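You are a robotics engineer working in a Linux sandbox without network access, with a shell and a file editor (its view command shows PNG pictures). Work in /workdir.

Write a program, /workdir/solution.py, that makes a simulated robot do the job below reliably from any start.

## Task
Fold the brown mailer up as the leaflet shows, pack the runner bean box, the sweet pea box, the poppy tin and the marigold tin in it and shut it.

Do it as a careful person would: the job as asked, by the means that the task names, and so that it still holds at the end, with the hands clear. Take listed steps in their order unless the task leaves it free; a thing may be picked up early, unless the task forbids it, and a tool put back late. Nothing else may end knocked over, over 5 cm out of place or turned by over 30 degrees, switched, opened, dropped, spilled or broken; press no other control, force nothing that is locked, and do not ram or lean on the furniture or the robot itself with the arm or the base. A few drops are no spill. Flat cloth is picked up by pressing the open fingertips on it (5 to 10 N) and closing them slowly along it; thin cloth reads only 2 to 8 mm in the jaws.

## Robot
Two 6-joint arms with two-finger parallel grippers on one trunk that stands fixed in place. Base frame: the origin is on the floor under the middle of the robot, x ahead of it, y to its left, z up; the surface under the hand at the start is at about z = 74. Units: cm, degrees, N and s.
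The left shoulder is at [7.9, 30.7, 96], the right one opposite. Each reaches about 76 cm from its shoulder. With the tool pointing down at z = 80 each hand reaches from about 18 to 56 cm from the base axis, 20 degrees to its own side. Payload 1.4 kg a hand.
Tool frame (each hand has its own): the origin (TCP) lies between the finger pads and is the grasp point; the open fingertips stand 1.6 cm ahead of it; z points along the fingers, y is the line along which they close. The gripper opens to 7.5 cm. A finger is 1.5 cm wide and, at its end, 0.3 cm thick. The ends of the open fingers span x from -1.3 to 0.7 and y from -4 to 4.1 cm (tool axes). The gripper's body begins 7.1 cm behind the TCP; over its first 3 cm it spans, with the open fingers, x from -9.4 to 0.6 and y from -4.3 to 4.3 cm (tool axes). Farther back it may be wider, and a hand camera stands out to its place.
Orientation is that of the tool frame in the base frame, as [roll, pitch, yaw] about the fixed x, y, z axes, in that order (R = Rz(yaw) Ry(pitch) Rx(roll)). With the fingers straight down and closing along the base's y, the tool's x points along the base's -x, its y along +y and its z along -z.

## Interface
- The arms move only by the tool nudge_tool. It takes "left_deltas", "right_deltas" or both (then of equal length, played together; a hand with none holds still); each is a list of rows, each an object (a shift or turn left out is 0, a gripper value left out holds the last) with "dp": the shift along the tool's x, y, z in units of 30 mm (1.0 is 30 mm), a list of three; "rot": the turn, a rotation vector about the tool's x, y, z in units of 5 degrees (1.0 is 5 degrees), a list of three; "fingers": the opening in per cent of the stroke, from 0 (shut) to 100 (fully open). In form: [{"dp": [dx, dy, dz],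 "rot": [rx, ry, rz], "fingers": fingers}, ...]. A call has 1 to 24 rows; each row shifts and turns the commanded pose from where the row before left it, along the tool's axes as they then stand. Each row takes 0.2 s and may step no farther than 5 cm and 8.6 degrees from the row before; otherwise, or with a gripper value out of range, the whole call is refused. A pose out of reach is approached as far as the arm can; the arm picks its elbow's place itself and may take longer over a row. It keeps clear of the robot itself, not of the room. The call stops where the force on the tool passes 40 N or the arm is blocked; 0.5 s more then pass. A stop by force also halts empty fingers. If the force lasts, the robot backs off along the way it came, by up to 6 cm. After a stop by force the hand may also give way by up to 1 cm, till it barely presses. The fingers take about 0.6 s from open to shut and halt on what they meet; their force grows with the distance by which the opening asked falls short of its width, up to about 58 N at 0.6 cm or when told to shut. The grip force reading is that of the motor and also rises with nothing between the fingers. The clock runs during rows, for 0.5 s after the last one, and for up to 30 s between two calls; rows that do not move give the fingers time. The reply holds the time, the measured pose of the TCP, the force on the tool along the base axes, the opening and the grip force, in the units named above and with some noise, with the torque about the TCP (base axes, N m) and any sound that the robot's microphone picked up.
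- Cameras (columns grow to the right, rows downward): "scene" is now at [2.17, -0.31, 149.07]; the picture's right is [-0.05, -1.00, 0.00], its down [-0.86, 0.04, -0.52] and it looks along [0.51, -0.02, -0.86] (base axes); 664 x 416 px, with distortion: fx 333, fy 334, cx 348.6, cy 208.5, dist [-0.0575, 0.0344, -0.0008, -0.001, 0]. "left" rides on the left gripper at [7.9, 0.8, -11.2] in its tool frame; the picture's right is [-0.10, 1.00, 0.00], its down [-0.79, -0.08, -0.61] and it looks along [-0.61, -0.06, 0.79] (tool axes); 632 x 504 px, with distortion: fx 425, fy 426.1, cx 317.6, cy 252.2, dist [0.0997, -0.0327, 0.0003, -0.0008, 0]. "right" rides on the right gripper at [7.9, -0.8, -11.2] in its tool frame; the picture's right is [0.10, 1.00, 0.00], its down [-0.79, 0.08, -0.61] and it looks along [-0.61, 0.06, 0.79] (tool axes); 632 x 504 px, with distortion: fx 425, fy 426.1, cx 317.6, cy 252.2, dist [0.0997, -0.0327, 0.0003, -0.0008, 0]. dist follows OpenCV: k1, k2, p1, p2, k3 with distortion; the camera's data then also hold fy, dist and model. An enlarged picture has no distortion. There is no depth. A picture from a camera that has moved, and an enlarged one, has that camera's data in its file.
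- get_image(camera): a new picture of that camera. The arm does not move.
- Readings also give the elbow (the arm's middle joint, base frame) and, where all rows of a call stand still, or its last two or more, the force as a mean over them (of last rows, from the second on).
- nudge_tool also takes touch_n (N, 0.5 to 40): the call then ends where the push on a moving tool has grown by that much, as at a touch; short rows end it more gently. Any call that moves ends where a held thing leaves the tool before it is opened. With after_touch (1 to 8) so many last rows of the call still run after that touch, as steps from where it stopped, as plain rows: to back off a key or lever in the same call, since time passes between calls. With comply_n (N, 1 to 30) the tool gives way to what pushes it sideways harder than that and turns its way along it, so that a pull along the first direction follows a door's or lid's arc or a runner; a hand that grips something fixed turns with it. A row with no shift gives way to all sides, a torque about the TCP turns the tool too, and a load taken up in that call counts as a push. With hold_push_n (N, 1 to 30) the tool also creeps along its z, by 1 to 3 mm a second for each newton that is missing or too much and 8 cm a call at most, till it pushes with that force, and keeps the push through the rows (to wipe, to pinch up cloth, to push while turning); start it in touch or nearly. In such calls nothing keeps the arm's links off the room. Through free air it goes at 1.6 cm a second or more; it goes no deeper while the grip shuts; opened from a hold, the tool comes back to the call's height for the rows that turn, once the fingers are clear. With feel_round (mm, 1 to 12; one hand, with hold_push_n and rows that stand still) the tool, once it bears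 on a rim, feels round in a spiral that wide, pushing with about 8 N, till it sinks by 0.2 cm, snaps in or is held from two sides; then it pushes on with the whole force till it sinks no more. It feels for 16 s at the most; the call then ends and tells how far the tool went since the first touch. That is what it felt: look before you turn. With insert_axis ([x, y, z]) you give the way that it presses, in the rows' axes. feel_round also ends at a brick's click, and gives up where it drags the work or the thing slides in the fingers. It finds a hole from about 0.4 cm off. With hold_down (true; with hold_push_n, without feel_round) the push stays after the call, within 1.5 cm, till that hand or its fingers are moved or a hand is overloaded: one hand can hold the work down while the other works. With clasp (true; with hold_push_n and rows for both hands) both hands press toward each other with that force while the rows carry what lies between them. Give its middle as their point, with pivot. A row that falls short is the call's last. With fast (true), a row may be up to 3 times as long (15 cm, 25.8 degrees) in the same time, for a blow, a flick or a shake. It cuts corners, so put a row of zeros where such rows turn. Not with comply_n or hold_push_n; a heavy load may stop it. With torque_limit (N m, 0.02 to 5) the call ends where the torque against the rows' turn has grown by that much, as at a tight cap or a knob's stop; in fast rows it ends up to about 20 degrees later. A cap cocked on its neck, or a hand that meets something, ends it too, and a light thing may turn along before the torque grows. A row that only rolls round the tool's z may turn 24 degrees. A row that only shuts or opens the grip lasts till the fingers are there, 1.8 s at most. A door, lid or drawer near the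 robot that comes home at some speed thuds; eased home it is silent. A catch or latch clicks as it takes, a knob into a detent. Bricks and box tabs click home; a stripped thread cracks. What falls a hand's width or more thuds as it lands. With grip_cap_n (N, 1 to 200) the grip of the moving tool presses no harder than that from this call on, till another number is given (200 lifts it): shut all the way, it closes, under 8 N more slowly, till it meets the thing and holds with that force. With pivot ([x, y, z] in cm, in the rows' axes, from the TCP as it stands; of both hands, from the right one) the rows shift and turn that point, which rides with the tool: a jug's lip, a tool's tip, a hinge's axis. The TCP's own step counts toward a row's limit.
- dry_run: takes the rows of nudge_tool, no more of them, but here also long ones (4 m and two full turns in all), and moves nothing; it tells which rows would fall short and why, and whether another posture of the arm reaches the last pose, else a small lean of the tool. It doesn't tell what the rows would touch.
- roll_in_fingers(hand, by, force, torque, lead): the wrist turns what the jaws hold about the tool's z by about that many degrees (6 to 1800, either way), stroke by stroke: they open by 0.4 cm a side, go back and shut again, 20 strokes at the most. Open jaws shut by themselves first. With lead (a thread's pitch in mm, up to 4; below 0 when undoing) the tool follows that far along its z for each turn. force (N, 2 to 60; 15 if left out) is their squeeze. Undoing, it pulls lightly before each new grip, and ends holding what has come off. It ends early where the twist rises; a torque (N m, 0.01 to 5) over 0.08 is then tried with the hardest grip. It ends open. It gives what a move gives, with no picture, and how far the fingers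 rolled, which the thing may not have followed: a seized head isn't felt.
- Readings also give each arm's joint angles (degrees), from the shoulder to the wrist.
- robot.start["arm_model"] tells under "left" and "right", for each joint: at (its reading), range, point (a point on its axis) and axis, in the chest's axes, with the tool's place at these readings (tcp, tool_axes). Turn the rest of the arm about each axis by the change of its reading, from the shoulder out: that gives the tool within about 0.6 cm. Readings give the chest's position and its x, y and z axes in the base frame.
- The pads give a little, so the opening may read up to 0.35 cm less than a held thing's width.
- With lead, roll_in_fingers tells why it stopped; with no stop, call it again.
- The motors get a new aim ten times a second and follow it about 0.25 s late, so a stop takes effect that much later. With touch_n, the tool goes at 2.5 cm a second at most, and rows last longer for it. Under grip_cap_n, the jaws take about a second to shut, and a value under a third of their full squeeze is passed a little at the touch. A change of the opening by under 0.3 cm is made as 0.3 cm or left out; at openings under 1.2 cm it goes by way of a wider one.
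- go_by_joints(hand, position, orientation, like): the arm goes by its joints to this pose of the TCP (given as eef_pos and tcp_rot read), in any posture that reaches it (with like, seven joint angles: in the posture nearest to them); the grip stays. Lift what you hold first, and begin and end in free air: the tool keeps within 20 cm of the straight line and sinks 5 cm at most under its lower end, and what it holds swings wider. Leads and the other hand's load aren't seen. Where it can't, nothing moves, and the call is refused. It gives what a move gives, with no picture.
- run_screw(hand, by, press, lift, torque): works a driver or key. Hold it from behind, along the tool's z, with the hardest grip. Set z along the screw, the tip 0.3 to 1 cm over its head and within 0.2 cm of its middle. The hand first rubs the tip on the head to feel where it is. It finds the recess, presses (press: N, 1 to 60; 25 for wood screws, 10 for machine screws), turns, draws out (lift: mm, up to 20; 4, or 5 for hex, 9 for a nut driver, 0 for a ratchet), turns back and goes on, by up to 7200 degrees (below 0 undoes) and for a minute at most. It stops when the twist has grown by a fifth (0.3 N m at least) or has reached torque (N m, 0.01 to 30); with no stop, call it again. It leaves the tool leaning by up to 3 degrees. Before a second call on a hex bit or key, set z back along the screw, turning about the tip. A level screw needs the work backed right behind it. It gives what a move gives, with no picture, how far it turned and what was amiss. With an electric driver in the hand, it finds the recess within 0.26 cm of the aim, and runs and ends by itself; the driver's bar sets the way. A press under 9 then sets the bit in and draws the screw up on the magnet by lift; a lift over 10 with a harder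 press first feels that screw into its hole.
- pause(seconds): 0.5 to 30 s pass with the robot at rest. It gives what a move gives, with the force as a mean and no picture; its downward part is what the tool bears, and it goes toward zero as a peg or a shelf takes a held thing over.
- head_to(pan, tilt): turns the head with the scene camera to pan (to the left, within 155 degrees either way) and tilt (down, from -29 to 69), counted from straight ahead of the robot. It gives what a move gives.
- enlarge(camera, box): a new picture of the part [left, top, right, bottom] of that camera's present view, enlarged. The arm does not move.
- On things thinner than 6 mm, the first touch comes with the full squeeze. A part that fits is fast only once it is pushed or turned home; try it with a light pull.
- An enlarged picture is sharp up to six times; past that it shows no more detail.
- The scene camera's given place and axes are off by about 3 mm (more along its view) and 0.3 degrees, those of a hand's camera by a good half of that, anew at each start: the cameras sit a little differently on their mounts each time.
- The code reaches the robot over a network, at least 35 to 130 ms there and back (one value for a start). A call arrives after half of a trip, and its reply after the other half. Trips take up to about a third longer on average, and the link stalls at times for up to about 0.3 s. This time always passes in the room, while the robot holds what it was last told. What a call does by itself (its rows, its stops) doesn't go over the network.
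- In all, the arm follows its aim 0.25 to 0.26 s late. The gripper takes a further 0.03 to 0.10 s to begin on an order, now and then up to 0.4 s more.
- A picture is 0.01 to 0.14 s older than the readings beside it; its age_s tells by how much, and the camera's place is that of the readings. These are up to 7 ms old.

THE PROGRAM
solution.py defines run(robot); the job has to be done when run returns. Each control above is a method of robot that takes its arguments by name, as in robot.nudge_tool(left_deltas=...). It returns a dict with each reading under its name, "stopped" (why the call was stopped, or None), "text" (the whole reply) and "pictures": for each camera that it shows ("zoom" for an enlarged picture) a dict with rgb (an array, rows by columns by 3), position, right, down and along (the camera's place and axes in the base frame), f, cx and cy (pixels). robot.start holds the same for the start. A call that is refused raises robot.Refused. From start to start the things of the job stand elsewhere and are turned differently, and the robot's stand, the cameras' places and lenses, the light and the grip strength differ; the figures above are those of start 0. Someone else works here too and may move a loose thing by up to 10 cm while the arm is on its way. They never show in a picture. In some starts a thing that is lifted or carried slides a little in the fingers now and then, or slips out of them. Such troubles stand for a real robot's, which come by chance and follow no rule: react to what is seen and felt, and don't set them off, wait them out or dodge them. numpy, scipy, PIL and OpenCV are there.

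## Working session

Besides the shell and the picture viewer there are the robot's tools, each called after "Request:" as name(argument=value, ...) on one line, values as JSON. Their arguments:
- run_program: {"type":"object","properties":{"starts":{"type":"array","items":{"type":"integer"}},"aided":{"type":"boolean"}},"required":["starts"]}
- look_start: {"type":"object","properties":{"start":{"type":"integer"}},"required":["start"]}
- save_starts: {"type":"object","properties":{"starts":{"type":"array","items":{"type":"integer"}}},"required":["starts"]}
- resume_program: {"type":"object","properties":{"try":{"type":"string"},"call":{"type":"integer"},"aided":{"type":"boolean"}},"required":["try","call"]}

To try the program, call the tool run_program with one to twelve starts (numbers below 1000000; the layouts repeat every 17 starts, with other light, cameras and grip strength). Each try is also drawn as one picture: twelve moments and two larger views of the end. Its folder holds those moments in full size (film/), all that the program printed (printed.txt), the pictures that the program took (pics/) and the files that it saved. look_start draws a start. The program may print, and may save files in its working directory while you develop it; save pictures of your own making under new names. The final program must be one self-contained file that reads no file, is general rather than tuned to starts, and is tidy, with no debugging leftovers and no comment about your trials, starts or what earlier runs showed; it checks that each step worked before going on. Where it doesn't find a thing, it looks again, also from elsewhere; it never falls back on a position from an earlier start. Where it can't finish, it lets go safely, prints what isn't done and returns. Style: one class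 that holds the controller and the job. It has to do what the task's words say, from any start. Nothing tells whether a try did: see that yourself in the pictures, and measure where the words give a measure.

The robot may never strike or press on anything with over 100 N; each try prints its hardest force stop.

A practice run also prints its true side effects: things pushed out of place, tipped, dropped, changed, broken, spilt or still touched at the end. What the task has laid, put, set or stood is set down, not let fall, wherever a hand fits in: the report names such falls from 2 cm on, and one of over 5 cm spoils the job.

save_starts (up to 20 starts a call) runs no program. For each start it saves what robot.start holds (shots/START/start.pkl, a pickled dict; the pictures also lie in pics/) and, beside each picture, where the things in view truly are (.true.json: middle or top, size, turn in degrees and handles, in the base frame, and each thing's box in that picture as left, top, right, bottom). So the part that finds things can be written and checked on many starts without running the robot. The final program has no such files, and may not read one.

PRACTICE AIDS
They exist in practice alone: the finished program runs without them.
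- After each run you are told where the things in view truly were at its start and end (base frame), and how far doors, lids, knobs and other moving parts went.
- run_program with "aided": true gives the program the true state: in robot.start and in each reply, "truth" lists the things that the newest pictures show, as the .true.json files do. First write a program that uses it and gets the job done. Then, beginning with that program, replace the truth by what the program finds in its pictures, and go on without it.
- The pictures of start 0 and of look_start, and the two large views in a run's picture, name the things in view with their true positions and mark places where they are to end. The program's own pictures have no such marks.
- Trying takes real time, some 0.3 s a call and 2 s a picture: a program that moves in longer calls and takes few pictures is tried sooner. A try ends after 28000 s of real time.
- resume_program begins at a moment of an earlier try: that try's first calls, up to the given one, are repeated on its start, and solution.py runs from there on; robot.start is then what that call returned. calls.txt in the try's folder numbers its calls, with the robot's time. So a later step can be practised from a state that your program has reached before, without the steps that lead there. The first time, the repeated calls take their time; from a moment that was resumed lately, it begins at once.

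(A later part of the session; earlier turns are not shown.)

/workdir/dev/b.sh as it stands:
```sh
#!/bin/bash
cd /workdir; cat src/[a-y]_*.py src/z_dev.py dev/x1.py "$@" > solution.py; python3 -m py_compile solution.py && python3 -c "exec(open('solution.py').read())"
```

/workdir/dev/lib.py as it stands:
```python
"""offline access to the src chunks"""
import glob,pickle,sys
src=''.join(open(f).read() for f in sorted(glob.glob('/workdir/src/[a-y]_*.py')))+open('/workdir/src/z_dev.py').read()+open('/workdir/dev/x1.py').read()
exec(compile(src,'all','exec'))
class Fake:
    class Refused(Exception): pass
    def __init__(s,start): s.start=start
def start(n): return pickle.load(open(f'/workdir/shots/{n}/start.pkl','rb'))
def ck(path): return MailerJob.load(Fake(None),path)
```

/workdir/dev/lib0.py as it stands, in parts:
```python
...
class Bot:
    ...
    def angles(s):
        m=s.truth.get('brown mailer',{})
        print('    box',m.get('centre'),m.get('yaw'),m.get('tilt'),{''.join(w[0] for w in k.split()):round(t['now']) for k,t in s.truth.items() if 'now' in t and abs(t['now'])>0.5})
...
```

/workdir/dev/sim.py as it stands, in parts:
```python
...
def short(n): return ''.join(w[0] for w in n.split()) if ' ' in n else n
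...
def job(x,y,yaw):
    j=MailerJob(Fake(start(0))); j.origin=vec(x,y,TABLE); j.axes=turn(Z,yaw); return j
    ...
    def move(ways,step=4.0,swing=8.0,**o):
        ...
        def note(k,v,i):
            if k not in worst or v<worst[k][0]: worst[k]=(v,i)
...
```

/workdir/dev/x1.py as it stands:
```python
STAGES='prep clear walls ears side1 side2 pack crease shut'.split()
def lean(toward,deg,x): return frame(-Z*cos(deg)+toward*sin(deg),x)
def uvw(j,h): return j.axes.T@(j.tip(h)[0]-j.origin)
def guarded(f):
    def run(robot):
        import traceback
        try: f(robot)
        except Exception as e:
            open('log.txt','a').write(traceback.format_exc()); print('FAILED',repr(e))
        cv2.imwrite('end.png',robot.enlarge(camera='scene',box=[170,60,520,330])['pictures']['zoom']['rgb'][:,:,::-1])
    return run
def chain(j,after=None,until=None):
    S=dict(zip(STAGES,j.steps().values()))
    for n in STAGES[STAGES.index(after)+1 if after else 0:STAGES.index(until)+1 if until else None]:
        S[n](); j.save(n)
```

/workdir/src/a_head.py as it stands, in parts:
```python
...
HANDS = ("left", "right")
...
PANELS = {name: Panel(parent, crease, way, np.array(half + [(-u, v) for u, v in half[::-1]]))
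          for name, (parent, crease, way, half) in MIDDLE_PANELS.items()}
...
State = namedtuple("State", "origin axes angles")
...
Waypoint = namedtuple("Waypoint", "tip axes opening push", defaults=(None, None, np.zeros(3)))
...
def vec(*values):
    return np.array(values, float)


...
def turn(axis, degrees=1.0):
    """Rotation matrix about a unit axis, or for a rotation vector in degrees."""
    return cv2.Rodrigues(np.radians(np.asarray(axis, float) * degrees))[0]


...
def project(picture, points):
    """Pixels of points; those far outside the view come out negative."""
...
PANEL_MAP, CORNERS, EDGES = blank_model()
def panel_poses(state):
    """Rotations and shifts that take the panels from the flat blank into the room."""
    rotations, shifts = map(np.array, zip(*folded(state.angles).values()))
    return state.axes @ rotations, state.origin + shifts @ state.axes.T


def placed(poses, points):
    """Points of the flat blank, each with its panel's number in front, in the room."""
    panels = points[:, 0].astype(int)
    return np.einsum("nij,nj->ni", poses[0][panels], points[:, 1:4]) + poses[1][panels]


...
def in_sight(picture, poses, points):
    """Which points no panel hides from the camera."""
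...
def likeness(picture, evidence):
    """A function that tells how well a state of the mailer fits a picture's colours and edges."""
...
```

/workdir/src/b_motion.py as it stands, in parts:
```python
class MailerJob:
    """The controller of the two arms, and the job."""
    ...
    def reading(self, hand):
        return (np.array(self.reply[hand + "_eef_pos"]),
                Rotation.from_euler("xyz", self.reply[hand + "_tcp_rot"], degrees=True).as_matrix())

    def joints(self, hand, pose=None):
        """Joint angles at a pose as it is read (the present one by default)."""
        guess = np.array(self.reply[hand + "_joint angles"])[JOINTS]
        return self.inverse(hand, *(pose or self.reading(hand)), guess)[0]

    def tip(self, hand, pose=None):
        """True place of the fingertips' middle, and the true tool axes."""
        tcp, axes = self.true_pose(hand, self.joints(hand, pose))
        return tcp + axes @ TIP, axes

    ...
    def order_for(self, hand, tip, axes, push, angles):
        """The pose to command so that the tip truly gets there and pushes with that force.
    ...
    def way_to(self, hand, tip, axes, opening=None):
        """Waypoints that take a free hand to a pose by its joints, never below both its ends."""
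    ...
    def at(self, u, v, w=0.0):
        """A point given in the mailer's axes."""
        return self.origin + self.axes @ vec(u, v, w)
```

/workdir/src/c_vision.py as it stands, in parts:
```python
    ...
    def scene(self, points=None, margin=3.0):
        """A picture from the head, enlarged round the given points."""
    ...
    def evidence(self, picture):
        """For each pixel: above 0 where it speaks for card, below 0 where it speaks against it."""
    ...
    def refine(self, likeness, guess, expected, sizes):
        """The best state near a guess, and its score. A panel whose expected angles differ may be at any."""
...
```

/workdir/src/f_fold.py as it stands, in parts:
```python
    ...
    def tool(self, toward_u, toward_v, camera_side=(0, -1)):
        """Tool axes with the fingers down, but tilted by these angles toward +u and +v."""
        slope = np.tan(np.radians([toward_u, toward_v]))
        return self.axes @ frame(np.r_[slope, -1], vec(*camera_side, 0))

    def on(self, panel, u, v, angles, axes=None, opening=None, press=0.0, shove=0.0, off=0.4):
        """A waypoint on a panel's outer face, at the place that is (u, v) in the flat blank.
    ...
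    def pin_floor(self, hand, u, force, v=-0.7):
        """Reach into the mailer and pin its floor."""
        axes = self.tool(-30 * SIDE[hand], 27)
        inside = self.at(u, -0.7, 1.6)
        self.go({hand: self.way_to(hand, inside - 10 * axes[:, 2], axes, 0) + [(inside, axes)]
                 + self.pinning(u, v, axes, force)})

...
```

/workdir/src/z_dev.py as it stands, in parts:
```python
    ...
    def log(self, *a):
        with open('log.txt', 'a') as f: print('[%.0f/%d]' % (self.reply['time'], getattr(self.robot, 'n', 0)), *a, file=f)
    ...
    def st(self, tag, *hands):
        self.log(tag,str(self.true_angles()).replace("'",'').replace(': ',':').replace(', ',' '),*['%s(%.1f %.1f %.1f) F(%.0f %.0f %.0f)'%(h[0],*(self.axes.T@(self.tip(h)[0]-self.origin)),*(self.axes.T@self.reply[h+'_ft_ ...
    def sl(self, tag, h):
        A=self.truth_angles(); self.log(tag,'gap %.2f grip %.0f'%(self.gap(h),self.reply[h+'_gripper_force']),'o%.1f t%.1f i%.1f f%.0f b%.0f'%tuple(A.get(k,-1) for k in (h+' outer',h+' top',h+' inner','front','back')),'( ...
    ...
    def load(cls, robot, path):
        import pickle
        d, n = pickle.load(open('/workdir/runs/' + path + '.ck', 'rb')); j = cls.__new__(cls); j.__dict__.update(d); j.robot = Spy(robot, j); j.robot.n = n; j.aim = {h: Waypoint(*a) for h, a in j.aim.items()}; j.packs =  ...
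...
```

Request:
resume_program(try="078_start17", call=203, aided=true)

```text
start 17: the program ran to its end; ended at 587 s after 27 calls; force stops 1, the hardest at 40 N; side effects: seed mailer is still touched; seed mailer right side is still touched; seed mailer right inner is still touched; picture: runs/079_start17/film.png
truly, at the start (base frame, cm): brown mailer middle [55.4, -15.8, 74.1], turned 89.0 degrees; runner bean box middle [48.2, 15.4, 75.0], turned -145.0 degrees; brown mailer inside top [55.0, -15.8, 74.3], turned 89.0 degrees; sweet pea box middle [37.2, 35.2, 74.9], turned -101.0 degrees; poppy tin middle [38.3, -37.8, 74.8], turned -77.0 degrees; marigold tin middle [47.8, -45.8, 74.8], turned -144.0 degrees; brown mailer tuck flap middle [30.4, -15.3, 74.1], turned to -0.0 degrees (shut 90.0, open 0.0); brown mailer left lid wing middle [38.1, -26.5, 74.1], turned to 0.0 degrees (shut 90.0, open 0.0); brown mailer lid middle [38.5, -15.5, 74.1], turned to -0.0 degrees (shut 90.0, open 0.0); brown mailer left back ear middle [46.7, -27.9, 74.1], turned to 0.0 degrees (shut 90.0, open 0.0); brown mailer back wall middle [46.8, -15.6, 74.1], turned to -0.0 degrees (shut 90.0, open 0.0); brown mailer right lid wing middle [38.6, -4.4, 74.1], turned to 0.0 degrees (shut 90.0, open 0.0); brown mailer left outer wall middle [55.1, -28.8, 74.1], turned to -0.0 degrees (shut 90.0, open 0.0); brown mailer right back ear middle [47.3, -3.4, 74.1], turned to 0.0 degrees (shut 90.0, open 0.0); brown mailer left wall top middle [55.1, -32.1, 74.1], turned to 0.0 degrees (shut 90.0, open 0.0); brown mailer left inner wall middle [55.0, -35.2, 74.1], turned to 0.0 degrees (shut 90.0, open 0.0)
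truly, at the end (base frame, cm): brown mailer middle [41.0, -1.6, 74.1], turned -89.0 degrees; runner bean box middle [52.0, 49.7, 75.0], turned -156.0 degrees; brown mailer inside top [41.4, -1.6, 74.3], turned -89.0 degrees; sweet pea box middle [40.0, 41.6, 74.9], turned -161.0 degrees; brown mailer right outer wall middle [41.1, -11.6, 77.1], turned to 90.4 degrees (shut 90.0, open 0.0); brown mailer right inner wall middle [41.1, -11.0, 77.3], turned to 106.3 degrees (shut 90.0, open 0.0); brown mailer right front ear middle [37.8, -11.3, 77.1], turned to 89.9 degrees (shut 90.0, open 0.0); brown mailer front wall middle [35.2, -1.6, 77.0], turned to 86.6 degrees (shut 90.0, open 0.0); brown mailer right wall top middle [41.1, -11.3, 80.0], turned to 74.0 degrees (shut 90.0, open 0.0); brown mailer back wall middle [46.9, -1.5, 77.1], turned to 84.9 degrees (shut 90.0, open 0.0); brown mailer left front ear middle [37.5, 7.6, 77.1], turned to 102.5 degrees (shut 90.0, open 0.0); brown mailer left outer wall middle [40.8, 11.4, 74.2], turned to 0.3 degrees (shut 90.0, open 0.0); brown mailer lid middle [47.6, -1.5, 85.4], turned to 0.0 degrees (shut 90.0, open 0.0); brown mailer left wall top middle [40.8, 14.7, 74.2], turned to -0.0 degrees (shut 90.0, open 0.0); brown mailer left lid wing middle [47.5, 9.6, 85.5], turned to 0.7 degrees (shut 90.0, open 0.0); brown mailer left inner wall middle [40.7, 17.9, 74.2], turned to -0.0 degrees (shut 90.0, open 0.0)
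truly, parts that move: brown mailer tuck flap turns from 90 (shut) to 0 (open) degrees: -0 at the start, -0 to 1.2 on the way, 1.1 at the end; brown mailer left lid wing turns from 90 (shut) to 0 (open) degrees: 0 at the start, 0 to 1.3 on the way, 0.7 at the end; brown mailer lid turns from 90 (shut) to 0 (open) degrees: -0 at the start, -0.1 to 1.6 on the way, 0 at the end; brown mailer left back ear turns from 90 (shut) to 0 (open) degrees: 0 at the start, -18.7 to 157 on the way, 93.8 at the end; brown mailer back wall turns from 90 (shut) to 0 (open) degrees: -0 at the start, -0 to 144.3 on the way, 84.9 at the end; brown mailer right lid wing turns from 90 (shut) to 0 (open) degrees: 0 at the start, 0 to 0.2 on the way, 0.2 at the end; brown mailer left outer wall turns from 90 (shut) to 0 (open) degrees: -0 at the start, -0.1 to 2.5 on the way, 0.3 at the end; brown mailer right back ear turns from 90 (shut) to 0 (open) degrees: 0 at the start, -7.4 to 157.6 on the way, 89.9 at the end
```

```bash
cd /workdir; cut -c1-150 $(ls -d runs/* | tail -1)/log.txt | sed "s/'grip_cap_n': //; s/None//"
```

```text
[553/173] 0 x3 {200} 1.4s  gap 0.84 grip 58 o90.3 t69.5 i110.6 f87 b85 (9.8 -0.2 0.8) Fz 5 
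[554/174] 0 x3 {4} 1.2s  gap 0.91 grip 7 o90.4 t69.8 i110.2 f87 b85 (9.8 -0.2 0.8) Fz 4 
[556/175] 0 x3 {10} 1.3s  gap 0.91 grip 7 o90.4 t69.9 i110.1 f87 b85 (9.8 -0.2 0.8) Fz 4 
[558/176] 0 x12 {4} 3.0s  gap 0.91 grip 7 o90.4 t70.0 i110.1 f87 b85 (9.8 -0.2 0.8) Fz 5 
[559/177] 0 x1 {4} 0.8s  gap 0.91 grip 7 o90.4 t70.0 i110.1 f87 b85 (9.8 -0.2 0.8) Fz 5 
[560/178] 1.2 x3 {} 1.2s  gap 1.29 grip 4 o90.3 t68.7 i107.4 f87 b85 (9.6 -0.3 0.8) Fz 3 
[562/179] 0 x3 {10} 1.6s  gap 1.03 grip 6 o90.4 t68.5 i110.3 f87 b85 (9.7 -0.2 0.7) Fz 5 
[563/180] 0 x3 {200} 1.2s  gap 0.86 grip 58 o90.4 t69.0 i111.0 f87 b85 (9.8 -0.3 0.7) Fz 5 
[565/181] 0.9 x3 {} 1.8s  gap 0.86 grip 58 o90.4 t69.0 i111.1 f87 b85 (9.8 -0.4 0.7) Fz 4 
[566/182] 0.9 x3 {} 1.2s  gap 0.86 grip 58 o90.4 t69.0 i111.1 f87 b85 (9.8 -0.4 0.7) Fz 4 
[568/183] 0 x3 {200} 1.2s  gap 0.86 grip 58 o90.4 t69.0 i111.1 f87 b85 (9.8 -0.4 0.7) Fz 4 
[569/184] 0.8 x3 {} 1.2s  gap 0.86 grip 58 o90.4 t69.0 i111.1 f87 b85 (9.8 -0.4 0.7) Fz 4 
[570/185] 0.8 x3 {} 1.4s  gap 0.86 grip 58 o90.4 t69.0 i111.1 f87 b85 (9.8 -0.4 0.7) Fz 4 
[571/186] 0 x3 {200} 1.2s  gap 0.86 grip 58 o90.4 t69.0 i111.1 f87 b85 (9.8 -0.4 0.7) Fz 4 
[572/187] 1.0 x3 {} 1.2s  gap 1.04 grip 6 o90.4 t68.5 i110.1 f87 b85 (9.7 -0.6 0.6) Fz 4 
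[574/188] 1.0 x3 {} 1.2s  gap 1.04 grip 6 o90.4 t68.5 i110.1 f87 b85 (9.7 -0.6 0.6) Fz 3 
[575/189] 0 x3 {12} 1.5s  gap 0.87 grip 23 o90.3 t69.5 i110.6 f87 b85 (9.7 -0.5 0.5) Fz 5 
[576/190] 0 x3 {200} 1.2s  gap 0.87 grip 22 o90.3 t69.5 i110.6 f87 b85 (9.7 -0.5 0.5) Fz 4 
[577/191] 0 x1 {4} 0.8s  gap 0.87 grip 23 o90.3 t69.5 i110.6 f87 b85 (9.7 -0.5 0.5) Fz 4 
[578/192] 0 x3 {200} 1.2s  gap 0.87 grip 22 o90.3 t69.5 i110.6 f87 b85 (9.7 -0.5 0.5) Fz 3 
[579/193] 0 x1 {10} 0.8s  gap 0.87 grip 23 o90.3 t69.5 i110.5 f87 b85 (9.7 -0.5 0.5) Fz 4 
[581/194] 1.5 x3 {} 1.5s  gap 1.52 grip 2 o89.8 t70.0 i104.1 f87 b85 (9.4 -0.6 0.5) Fz 3 
[582/195] 0 x3 {16} 1.8s  gap 0.87 grip 34 o90.3 t71.6 i108.5 f87 b85 (9.7 -0.6 0.6) Fz 4 
[584/196] 1.5 x3 {} 1.4s  gap 1.48 grip 1 o90.3 t72.5 i106.5 f87 b85 (9.5 -0.7 0.6) Fz 2 
[586/197] 0 x3 {25} 1.8s  gap 0.87 grip 32 o90.4 t74.0 i106.3 f87 b85 (9.7 -0.7 0.5) Fz 4 
[587/198] 0 x3 {5} 1.3s  gap 0.87 grip 32 o90.4 t74.0 i106.3 f87 b85 (9.7 -0.7 0.5) Fz 4 
```

```bash
cd /workdir; cat > dev/e37.py <<'E'
@guarded
def run(robot):
    j=MailerJob.load(robot,'078_start17/ears'); j.reply=robot.start; j.note(robot.start); j.origin=vec(40.8,-1.3,74); j.axes=turn(Z,-89); h='right'
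    for k in HANDS: j.command[k]=j.reading(k); j.aim[k]=Waypoint(*j.tip(k))
    j.aim[h]=j.aim[h]._replace(push=-4*Z); j.command[h]=j.order_for(h,*j.aim[h][:2],-4*Z,j.joints(h))[0]
    P=Waypoint(j.at(9.6,0,2.4),j.tool(0,22),0,-2*j.axes[:,0])
    def f(g,down=0,**o):
        j.move({h:[P._replace(opening=g,push=P.push-down*Z)]*(2 if not down else 1)},**o); j.sl('%s %d %s'%(g,down,o),h)
    f(2.3); f(0)
    for g in (.9,.85,.8,.75,.7,.6):
        f(1.4); f(g)
    for g in (.9,.8,.7):
        f(1.4); f(g)
        for d in (10,16,22): f(g,d)
        if j.clicks>=2: break
E
dev/b.sh dev/e37.py
```

```text
(no output)
```

Request:
resume_program(try="078_start17", call=203, aided=true)

```text
start 17: the program ran to its end; ended at 588 s after 26 calls; force stops 1, the hardest at 40 N; side effects: seed mailer is still touched; seed mailer right side is still touched; seed mailer right inner is still touched; picture: runs/080_start17/film.png
truly, at the start (base frame, cm): brown mailer middle [55.4, -15.8, 74.1], turned 89.0 degrees; runner bean box middle [48.2, 15.4, 75.0], turned -145.0 degrees; brown mailer inside top [55.0, -15.8, 74.3], turned 89.0 degrees; sweet pea box middle [37.2, 35.2, 74.9], turned -101.0 degrees; poppy tin middle [38.3, -37.8, 74.8], turned -77.0 degrees; marigold tin middle [47.8, -45.8, 74.8], turned -144.0 degrees; brown mailer tuck flap middle [30.4, -15.3, 74.1], turned to -0.0 degrees (shut 90.0, open 0.0); brown mailer left lid wing middle [38.1, -26.5, 74.1], turned to 0.0 degrees (shut 90.0, open 0.0); brown mailer lid middle [38.5, -15.5, 74.1], turned to -0.0 degrees (shut 90.0, open 0.0); brown mailer left back ear middle [46.7, -27.9, 74.1], turned to 0.0 degrees (shut 90.0, open 0.0); brown mailer back wall middle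 [46.8, -15.6, 74.1], turned to -0.0 degrees (shut 90.0, open 0.0); brown mailer right lid wing middle [38.6, -4.4, 74.1], turned to 0.0 degrees (shut 90.0, open 0.0); brown mailer left outer wall middle [55.1, -28.8, 74.1], turned to -0.0 degrees (shut 90.0, open 0.0); brown mailer right back ear middle [47.3, -3.4, 74.1], turned to 0.0 degrees (shut 90.0, open 0.0); brown mailer left wall top middle [55.1, -32.1, 74.1], turned to 0.0 degrees (shut 90.0, open 0.0); brown mailer left inner wall middle [55.0, -35.2, 74.1], turned to 0.0 degrees (shut 90.0, open 0.0)
truly, at the end (base frame, cm): brown mailer middle [41.0, -0.1, 74.3], turned -89.0 degrees; brown mailer right outer wall middle [41.2, -10.3, 77.1], turned to 89.6 degrees (shut 90.0, open 0.0); brown mailer right inner wall middle [41.2, -9.6, 77.2], turned to 99.7 degrees (shut 90.0, open 0.0); brown mailer right front ear middle [37.9, -10.0, 77.1], turned to 89.5 degrees (shut 90.0, open 0.0); brown mailer right wall top middle [41.2, -10.0, 80.0], turned to 80.7 degrees (shut 90.0, open 0.0); brown mailer front wall middle [35.2, -0.3, 77.2], turned to 86.3 degrees (shut 90.0, open 0.0); brown mailer right back ear middle [44.6, -9.9, 77.1], turned to 89.5 degrees (shut 90.0, open 0.0); brown mailer back wall middle [46.9, -0.1, 77.2], turned to 86.1 degrees (shut 90.0, open 0.0); brown mailer left front ear middle [37.4, 9.0, 77.3], turned to 102.0 degrees (shut 90.0, open 0.0); brown mailer right lid wing middle [47.6, -11.2, 85.5], turned to 0.2 degrees (shut 90.0, open 0.0); brown mailer left back ear middle [44.2, 9.5, 77.4], turned to 93.4 degrees (shut 90.0, open 0.0); brown mailer lid middle [47.4, -0.2, 85.6], turned to 0.0 degrees (shut 90.0, open 0.0); brown mailer left outer wall middle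 [40.7, 12.9, 74.5], turned to -0.2 degrees (shut 90.0, open 0.0); brown mailer left wall top middle [40.7, 16.1, 74.5], turned to 0.0 degrees (shut 90.0, open 0.0); brown mailer left lid wing middle [47.2, 10.9, 85.8], turned to 0.7 degrees (shut 90.0, open 0.0); brown mailer tuck flap middle [47.9, -0.3, 93.6], turned to 1.1 degrees (shut 90.0, open 0.0)
truly, parts that move: brown mailer tuck flap turns from 90 (shut) to 0 (open) degrees: -0 at the start, -0 to 1.1 on the way, 1.1 at the end; brown mailer left lid wing turns from 90 (shut) to 0 (open) degrees: 0 at the start, 0 to 0.7 on the way, 0.7 at the end; brown mailer lid turns from 90 (shut) to 0 (open) degrees: -0 at the start, -0 to 0.1 on the way, 0 at the end; brown mailer left back ear turns from 90 (shut) to 0 (open) degrees: 0 at the start, 0 to 93.9 on the way, 93.4 at the end; brown mailer back wall turns from 90 (shut) to 0 (open) degrees: -0 at the start, -0 to 86.1 on the way, 86.1 at the end; brown mailer right lid wing turns from 90 (shut) to 0 (open) degrees: 0 at the start, 0 to 0.2 on the way, 0.2 at the end; brown mailer left outer wall turns from 90 (shut) to 0 (open) degrees: -0 at the start, -0.2 to 0.1 on the way, -0.2 at the end; brown mailer right back ear turns from 90 (shut) to 0 (open) degrees: 0 at the start, 0 to 90.8 on the way, 89.5 at the end
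```

```bash
cd /workdir; cut -c1-150 $(ls -d runs/* | tail -1)/log.txt | sed "s/'grip_cap_n': //; s/None//; s/f8. b8. //"
```

```text
[553/173] 2.3 0 {} gap 2.34 grip 2 o89.9 t80.0 i84.0 (9.0 -0.4 1.6) Fz -6 
[554/174] 0 0 {} gap 0.84 grip 58 o90.1 t69.0 i111.1 (9.6 -0.4 1.7) Fz -4 
[556/175] 1.4 0 {} gap 1.39 grip 7 o90.5 t69.7 i104.0 (9.4 -0.4 1.8) Fz -2 
[556/176] !! ['stopped in row 1 (left hand): the force on the tool passed its limit at 40 N (the readings are from after the ']
[556/176] 0.9 0 {} gap 0.87 grip 29 o90.2 t69.1 i110.9 (9.9 -0.3 1.8) Fz 3 
[558/177] 1.4 0 {} gap 1.39 grip 1 o89.6 t69.8 i106.0 (9.5 -0.4 1.9) Fz -1 
[559/178] 0.85 0 {} gap 0.91 grip 8 o90.2 t69.3 i110.7 (9.6 -0.4 1.9) Fz -0 
[565/179] 1.4 0 {} gap 1.44 grip 2 o89.5 t71.0 i102.5 (9.3 -0.4 1.9) Fz 0 
[566/180] 0.8 0 {} gap 0.87 grip 23 o90.0 t69.1 i111.0 (9.4 -0.4 1.9) Fz -0 
[567/181] 1.4 0 {} gap 1.41 grip 2 o89.4 t70.5 i103.5 (9.2 -0.4 1.9) Fz -2 
[568/182] 0.75 0 {} gap 0.87 grip 27 o90.0 t68.5 i111.5 (9.2 -0.4 2.0) Fz 0 
[569/183] 1.4 0 {} gap 1.39 grip 1 o89.5 t69.6 i104.4 (9.1 -0.4 1.9) Fz -1 
[570/184] 0.7 0 {} gap 0.87 grip 30 o90.0 t69.3 i110.8 (9.1 -0.4 2.0) Fz -0 
[572/185] 1.4 0 {} gap 1.39 grip 1 o89.5 t69.7 i104.1 (8.9 -0.4 2.0) Fz -0 
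[573/186] 0.6 0 {} gap 0.87 grip 29 o90.0 t69.5 i110.5 (8.9 -0.4 2.1) Fz -0 
[574/187] 1.4 0 {} gap 1.41 grip 2 o89.4 t69.9 i103.7 (8.8 -0.4 2.1) Fz -0 
[576/188] 0.9 0 {} gap 0.89 grip 15 o90.0 t67.9 i112.1 (8.7 -0.3 2.1) Fz -2 
[577/189] !! ['stopped in row 4 (right hand): the held thing left the tool; the commanded pose is now the measured one']
[579/190] 0.9 10 {} gap 0.99 grip 8 o89.9 t69.4 i109.4 (8.8 -0.7 1.6) Fz 8 
[580/191] 0.9 16 {} gap 1.01 grip 9 o89.9 t69.4 i109.4 (8.8 -0.8 1.5) Fz 13 
[581/192] 0.9 22 {} gap 1.04 grip 12 o89.9 t69.4 i109.5 (9.0 -0.8 0.9) Fz 16 
[583/193] 1.4 0 {} gap 1.35 grip 0 o89.6 t76.1 i102.9 (8.4 -0.1 2.2) Fz -0 
[584/194] 0.8 0 {} gap 0.93 grip 12 o89.7 t76.5 i103.7 (8.4 -0.1 2.2) Fz -0 
[586/195] 0.8 10 {} gap 0.93 grip 12 o89.7 t77.3 i103.0 (8.5 -0.2 2.2) Fz 11 
[587/196] 0.8 16 {} gap 0.93 grip 12 o89.6 t80.6 i99.7 (8.6 -0.2 2.1) Fz 16 CLICKCLICK
[588/197] 0.8 22 {} gap 0.89 grip 31 o89.6 t80.7 i99.7 (8.6 -0.3 1.7) Fz 22 CLICKCLICK
```

```bash
cd /workdir; grep -B3 -A1 '40 N' runs/078_start10/log.txt | head -6 | cut -c1-190; grep -B1 -A2 '40 N' runs/078_start12/log.txt | head -4 | cut -c1-190; cat > dev/e37.py <<'E'
@guarded
def run(robot):
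    j=MailerJob.load(robot,'078_start17/ears'); h='right'
    j.log(j.angles['back'],j.angles['front'])
    j.pin_floor('left',1,22); j.st('pinned','left'); side=1
    def back(angle, press=0.0, u=8.3):
        return j.on("back", side * u, 9.4, {"back": angle}, j.tool(-62 * side, -6), 0, press, off=0.9)
    j.move({h: j.way_to(h, j.at(side * 19, 3, 7), back(0).axes, 0)}); j.st('a',*HANDS)
    for u in (16,14,12,10,8.3):
        j.move({h:[back(50,u=u)]}); j.st('u%d'%u,*HANDS)
        if u==10: cv2.imwrite('a.png',j.scene([j.at(5,3,3)],16)['rgb'][:,:,::-1])
    for k in range(3):
        j.move({h:[back(50,u=16),(j.at(19,3,7),None)]}); j.move({h:[back(50,u=16),back(50)]}); j.st('again',*HANDS)
E
dev/b.sh dev/e37.py
```

```text
[252/155] pressed {rbe:-20 bw:145 rfe:-10 fw:141} r(3.3 1.7 3.7) F(-0 7 10) l(3.2 -3.0 1.8) F(1 -6 10) box 0.1 0.5 0.1/1
[307/159] LOOK1 38.5 5.5/176 front:86 back:69 lid:22 mis 0.000 | err -0.4 -0.1/-1 
[320/161] ramp {rbe:-8 lbe:-8 bw:95 fw:84} l(3.0 -13.2 0.7) F(-1 0 0) box 1.7 -3.7 0.1/-5
[324/164] !! ['stopped in row 6 (right hand): the force on the tool passed its limit at 40 N (the readings are from after the']
[324/164] INTERRUPTED a move was cut short
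--
[470/193] CHECKPOINT ears 078_start12 call 193
[485/197] !! ['stopped in row 4 (left hand): the force on the tool passed its limit at 40 N (the readings are from after the ']
[485/197] INTERRUPTED a move was cut short
[493/202] LOOK6 40.5 4.3/-90 front:79 back:84 lfe:105 lbe:94 rfe:103 rbe:94 mis 0.000 | err -0.3 -0.0/-0 
```

Request:
resume_program(try="078_start17", call=172, aided=true)

```text
start 17: the program ran to its end; ended at 495 s after 16 calls; force stops 0; side effects: seed mailer is still touched; picture: runs/081_start17/film.png
truly, at the start (base frame, cm): brown mailer middle [55.4, -15.8, 74.1], turned 89.0 degrees; runner bean box middle [48.2, 15.4, 75.0], turned -145.0 degrees; brown mailer inside top [55.0, -15.8, 74.3], turned 89.0 degrees; sweet pea box middle [37.2, 35.2, 74.9], turned -101.0 degrees; poppy tin middle [38.3, -37.8, 74.8], turned -77.0 degrees; marigold tin middle [47.8, -45.8, 74.8], turned -144.0 degrees; brown mailer tuck flap middle [30.4, -15.3, 74.1], turned to -0.0 degrees (shut 90.0, open 0.0); brown mailer left lid wing middle [38.1, -26.5, 74.1], turned to 0.0 degrees (shut 90.0, open 0.0); brown mailer lid middle [38.5, -15.5, 74.1], turned to -0.0 degrees (shut 90.0, open 0.0); brown mailer left back ear middle [46.7, -27.9, 74.1], turned to 0.0 degrees (shut 90.0, open 0.0); brown mailer back wall middle [46.8, -15.6, 74.1], turned to -0.0 degrees (shut 90.0, open 0.0); brown mailer right lid wing middle [38.6, -4.4, 74.1], turned to 0.0 degrees (shut 90.0, open 0.0); brown mailer left outer wall middle [55.1, -28.8, 74.1], turned to -0.0 degrees (shut 90.0, open 0.0); brown mailer right back ear middle [47.3, -3.4, 74.1], turned to 0.0 degrees (shut 90.0, open 0.0); brown mailer left wall top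 middle [55.1, -32.1, 74.1], turned to 0.0 degrees (shut 90.0, open 0.0); brown mailer left inner wall middle [55.0, -35.2, 74.1], turned to 0.0 degrees (shut 90.0, open 0.0)
truly, at the end (base frame, cm): brown mailer middle [41.0, -1.3, 74.1], turned -89.0 degrees; runner bean box middle [52.0, 49.7, 75.0], turned -156.0 degrees; brown mailer inside top [41.4, -1.2, 74.3], turned -89.0 degrees; sweet pea box middle [40.0, 41.6, 74.9], turned -161.0 degrees; poppy tin middle [35.9, -52.1, 74.8], turned -37.0 degrees; brown mailer right back ear middle [44.9, -10.7, 77.4], turned to 94.4 degrees (shut 90.0, open 0.0); brown mailer front wall middle [34.4, -1.3, 76.9], turned to 71.9 degrees (shut 90.0, open 0.0); brown mailer right lid wing middle [49.1, -12.2, 85.3], turned to -0.0 degrees (shut 90.0, open 0.0); brown mailer back wall middle [47.2, -1.2, 77.0], turned to 78.3 degrees (shut 90.0, open 0.0); brown mailer right outer wall middle [41.2, -14.3, 74.2], turned to 0.1 degrees (shut 90.0, open 0.0); brown mailer left front ear middle [36.7, 7.9, 77.5], turned to 102.7 degrees (shut 90.0, open 0.0); brown mailer right front ear middle [36.9, -10.5, 77.5], turned to 102.1 degrees (shut 90.0, open 0.0); brown mailer right wall top middle [41.2, -17.5, 74.2], turned to -0.0 degrees (shut 90.0, open 0.0); brown mailer left back ear middle [44.6, 8.4, 77.4], turned to 93.9 degrees (shut 90.0, open 0.0); brown mailer lid middle [49.0, -1.1, 85.2], turned to -0.3 degrees (shut 90.0, open 0.0); brown mailer right inner wall middle [41.3, -20.7, 74.2], turned to -0.0 degrees (shut 90.0, open 0.0)
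truly, parts that move: brown mailer tuck flap turns from 90 (shut) to 0 (open) degrees: -0 at the start, -0 to 1.2 on the way, 1.1 at the end; brown mailer left lid wing turns from 90 (shut) to 0 (open) degrees: 0 at the start, 0 to 1.3 on the way, 0.7 at the end; brown mailer lid turns from 90 (shut) to 0 (open) degrees: -0 at the start, -0.3 to 1.6 on the way, -0.3 at the end; brown mailer left back ear turns from 90 (shut) to 0 (open) degrees: 0 at the start, -18.7 to 157 on the way, 93.9 at the end; brown mailer back wall turns from 90 (shut) to 0 (open) degrees: -0 at the start, -0 to 144.3 on the way, 78.3 at the end; brown mailer right lid wing turns from 90 (shut) to 0 (open) degrees: 0 at the start, 0 to 0 on the way, -0 at the end; brown mailer left outer wall turns from 90 (shut) to 0 (open) degrees: -0 at the start, -0.1 to 2.5 on the way, 0 at the end; brown mailer right back ear turns from 90 (shut) to 0 (open) degrees: 0 at the start, -7.4 to 157.6 on the way, 94.4 at the end
```

```bash
cd /workdir; cut -c1-190 $(ls -d runs/* | tail -1)/log.txt | sed "s/lbe:9. //; s/rbe:9. //"
```

```text
[470/172] 66.75 70.5
[477/174] pinned {bw:67 rfe:102 fw:72 lfe:103} l(-0.6 -2.0 -0.5) F(-7 -3 32) box 0.1 0.1 0.1/-0
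[481/175] a {bw:67 rfe:102 fw:72 lfe:103} l(-0.6 -2.0 -0.5) F(-6 -4 30) r(19.2 2.7 6.9) F(-1 -3 1) box 0.1 0.1 0.1/-0
[482/176] u16 {bw:67 rfe:102 fw:72 lfe:103} l(-0.6 -2.0 -0.5) F(-5 -4 30) r(16.1 8.3 2.4) F(0 1 1) box 0.1 0.1 0.1/-0
[483/177] u14 {bw:67 rfe:102 fw:72 lfe:103} l(-0.6 -1.9 -0.5) F(-7 -4 32) r(14.1 8.6 2.6) F(-0 -3 2) box 0.1 0.1 0.1/-0
[484/178] u12 {bw:67 rfe:102 fw:72 lfe:103} l(-0.6 -2.0 -0.5) F(-6 -4 32) r(12.1 8.9 2.7) F(-1 -0 0) box 0.1 0.1 0.1/-0
[485/179] u10 {bw:67 rfe:102 fw:72 lfe:103} l(-0.6 -1.9 -0.5) F(-4 -4 32) r(10.1 8.3 2.2) F(-1 -8 3) box 0.1 0.1 0.1/-0
[486/181] u8 {bw:68 rfe:102 fw:72 lfe:103} l(-0.6 -1.9 -0.5) F(-6 -4 32) r(9.5 8.8 2.0) F(5 5 -2) box 0.1 0.2 0.1/-0
[489/183] again {bw:71 rfe:102 fw:72 lfe:103} l(-0.7 -1.9 -0.5) F(-6 -5 31) r(9.4 8.9 2.8) F(3 -4 2) box -0.0 0.2 0.1/1
[492/185] again {bw:76 rfe:102 fw:72 lfe:103} l(-0.7 -1.9 -0.5) F(-6 -4 31) r(8.3 8.8 2.5) F(1 3 -1) box 0.1 0.2 0.1/1
[495/187] again {bw:78 rfe:102 fw:72 lfe:103} l(-0.7 -1.9 -0.5) F(-6 -4 31) r(8.4 8.7 3.2) F(-1 -3 0) box 0.1 0.2 0.1/1
```

```bash
cd /workdir; cat > dev/showt.py <<'E'
"""found vs refined-from-truth overlays"""
exec(open('/workdir/dev/sim.py').read())
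rows=[]
for f in sys.argv[1:]:
    a,b,c=f.split('/'); d=pickle.load(open('/workdir/runs/%s_start%s/view%s.pkl'%(a,b,c),'rb'))
    j=job(40,0,-90); j.top,j.leaflet,j.locked=d['top'],d['leaflet'],d['locked']
    pic=d['pic']; ev=j.evidence(pic); sc=likeness(pic,ev); F=State(*d['found']); m=d['truth']; G=State(*d['guesses'][0])
    T=State(vec(*m['centre'][:2],74),turn(Z,m['yaw']),{**G.angles,**d['angles']})
    S=j.refine(sc,T,np.array([[T.angles[k] for k in PANELS]]),(2,1,.5))[1]
    print(f,'found %.1f near truth %.1f'%(sc(F),sc(S)),(T.axes.T@(S.origin-T.origin)).round(1),{short(k):round(a) for k,a in S.angles.items() if abs(a)>4},'guess off',(T.axes.T@(G.origin-T.origin)).round(1))
    ims=[]
    for s in (F,S):
        k=420/pic['rgb'].shape[0]*1.0; im=cv2.resize(pic['rgb'],None,fx=k,fy=k); P=panel_poses(s); pts=placed(P,EDGES); px=project(pic,pts); v=in_sight(pic,P,pts)
        for p,c in zip(px[v],EDGES[v,7]): cv2.circle(im,tuple((k*p+.5).astype(int)),1,(0,0,255) if c else (255,0,0),-1)
        ims.append(im)
    rows.append(np.hstack(ims))
W=max(r.shape[1] for r in rows)
cv2.imwrite('/workdir/pics/a.png',np.vstack([np.pad(r,((0,0),(0,W-r.shape[1]),(0,0))) for r in rows])[:,:,::-1])
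E
python3 dev/showt.py 078/1/01 078/10/01
```

```text
078/1/01 found 460.7 near truth 496.9 [-0.  -0.2  0. ] {'front': 88, 'back': 83, 'lbe': -8, 'rbe': -6} guess off [ 0.3 -2.3  0. ]
078/10/01 found 498.8 near truth 515.7 [-0.4  0.   0. ] {'front': 85, 'back': 83, 'rbe': -7} guess off [-0.4 -2.5  0. ]
```

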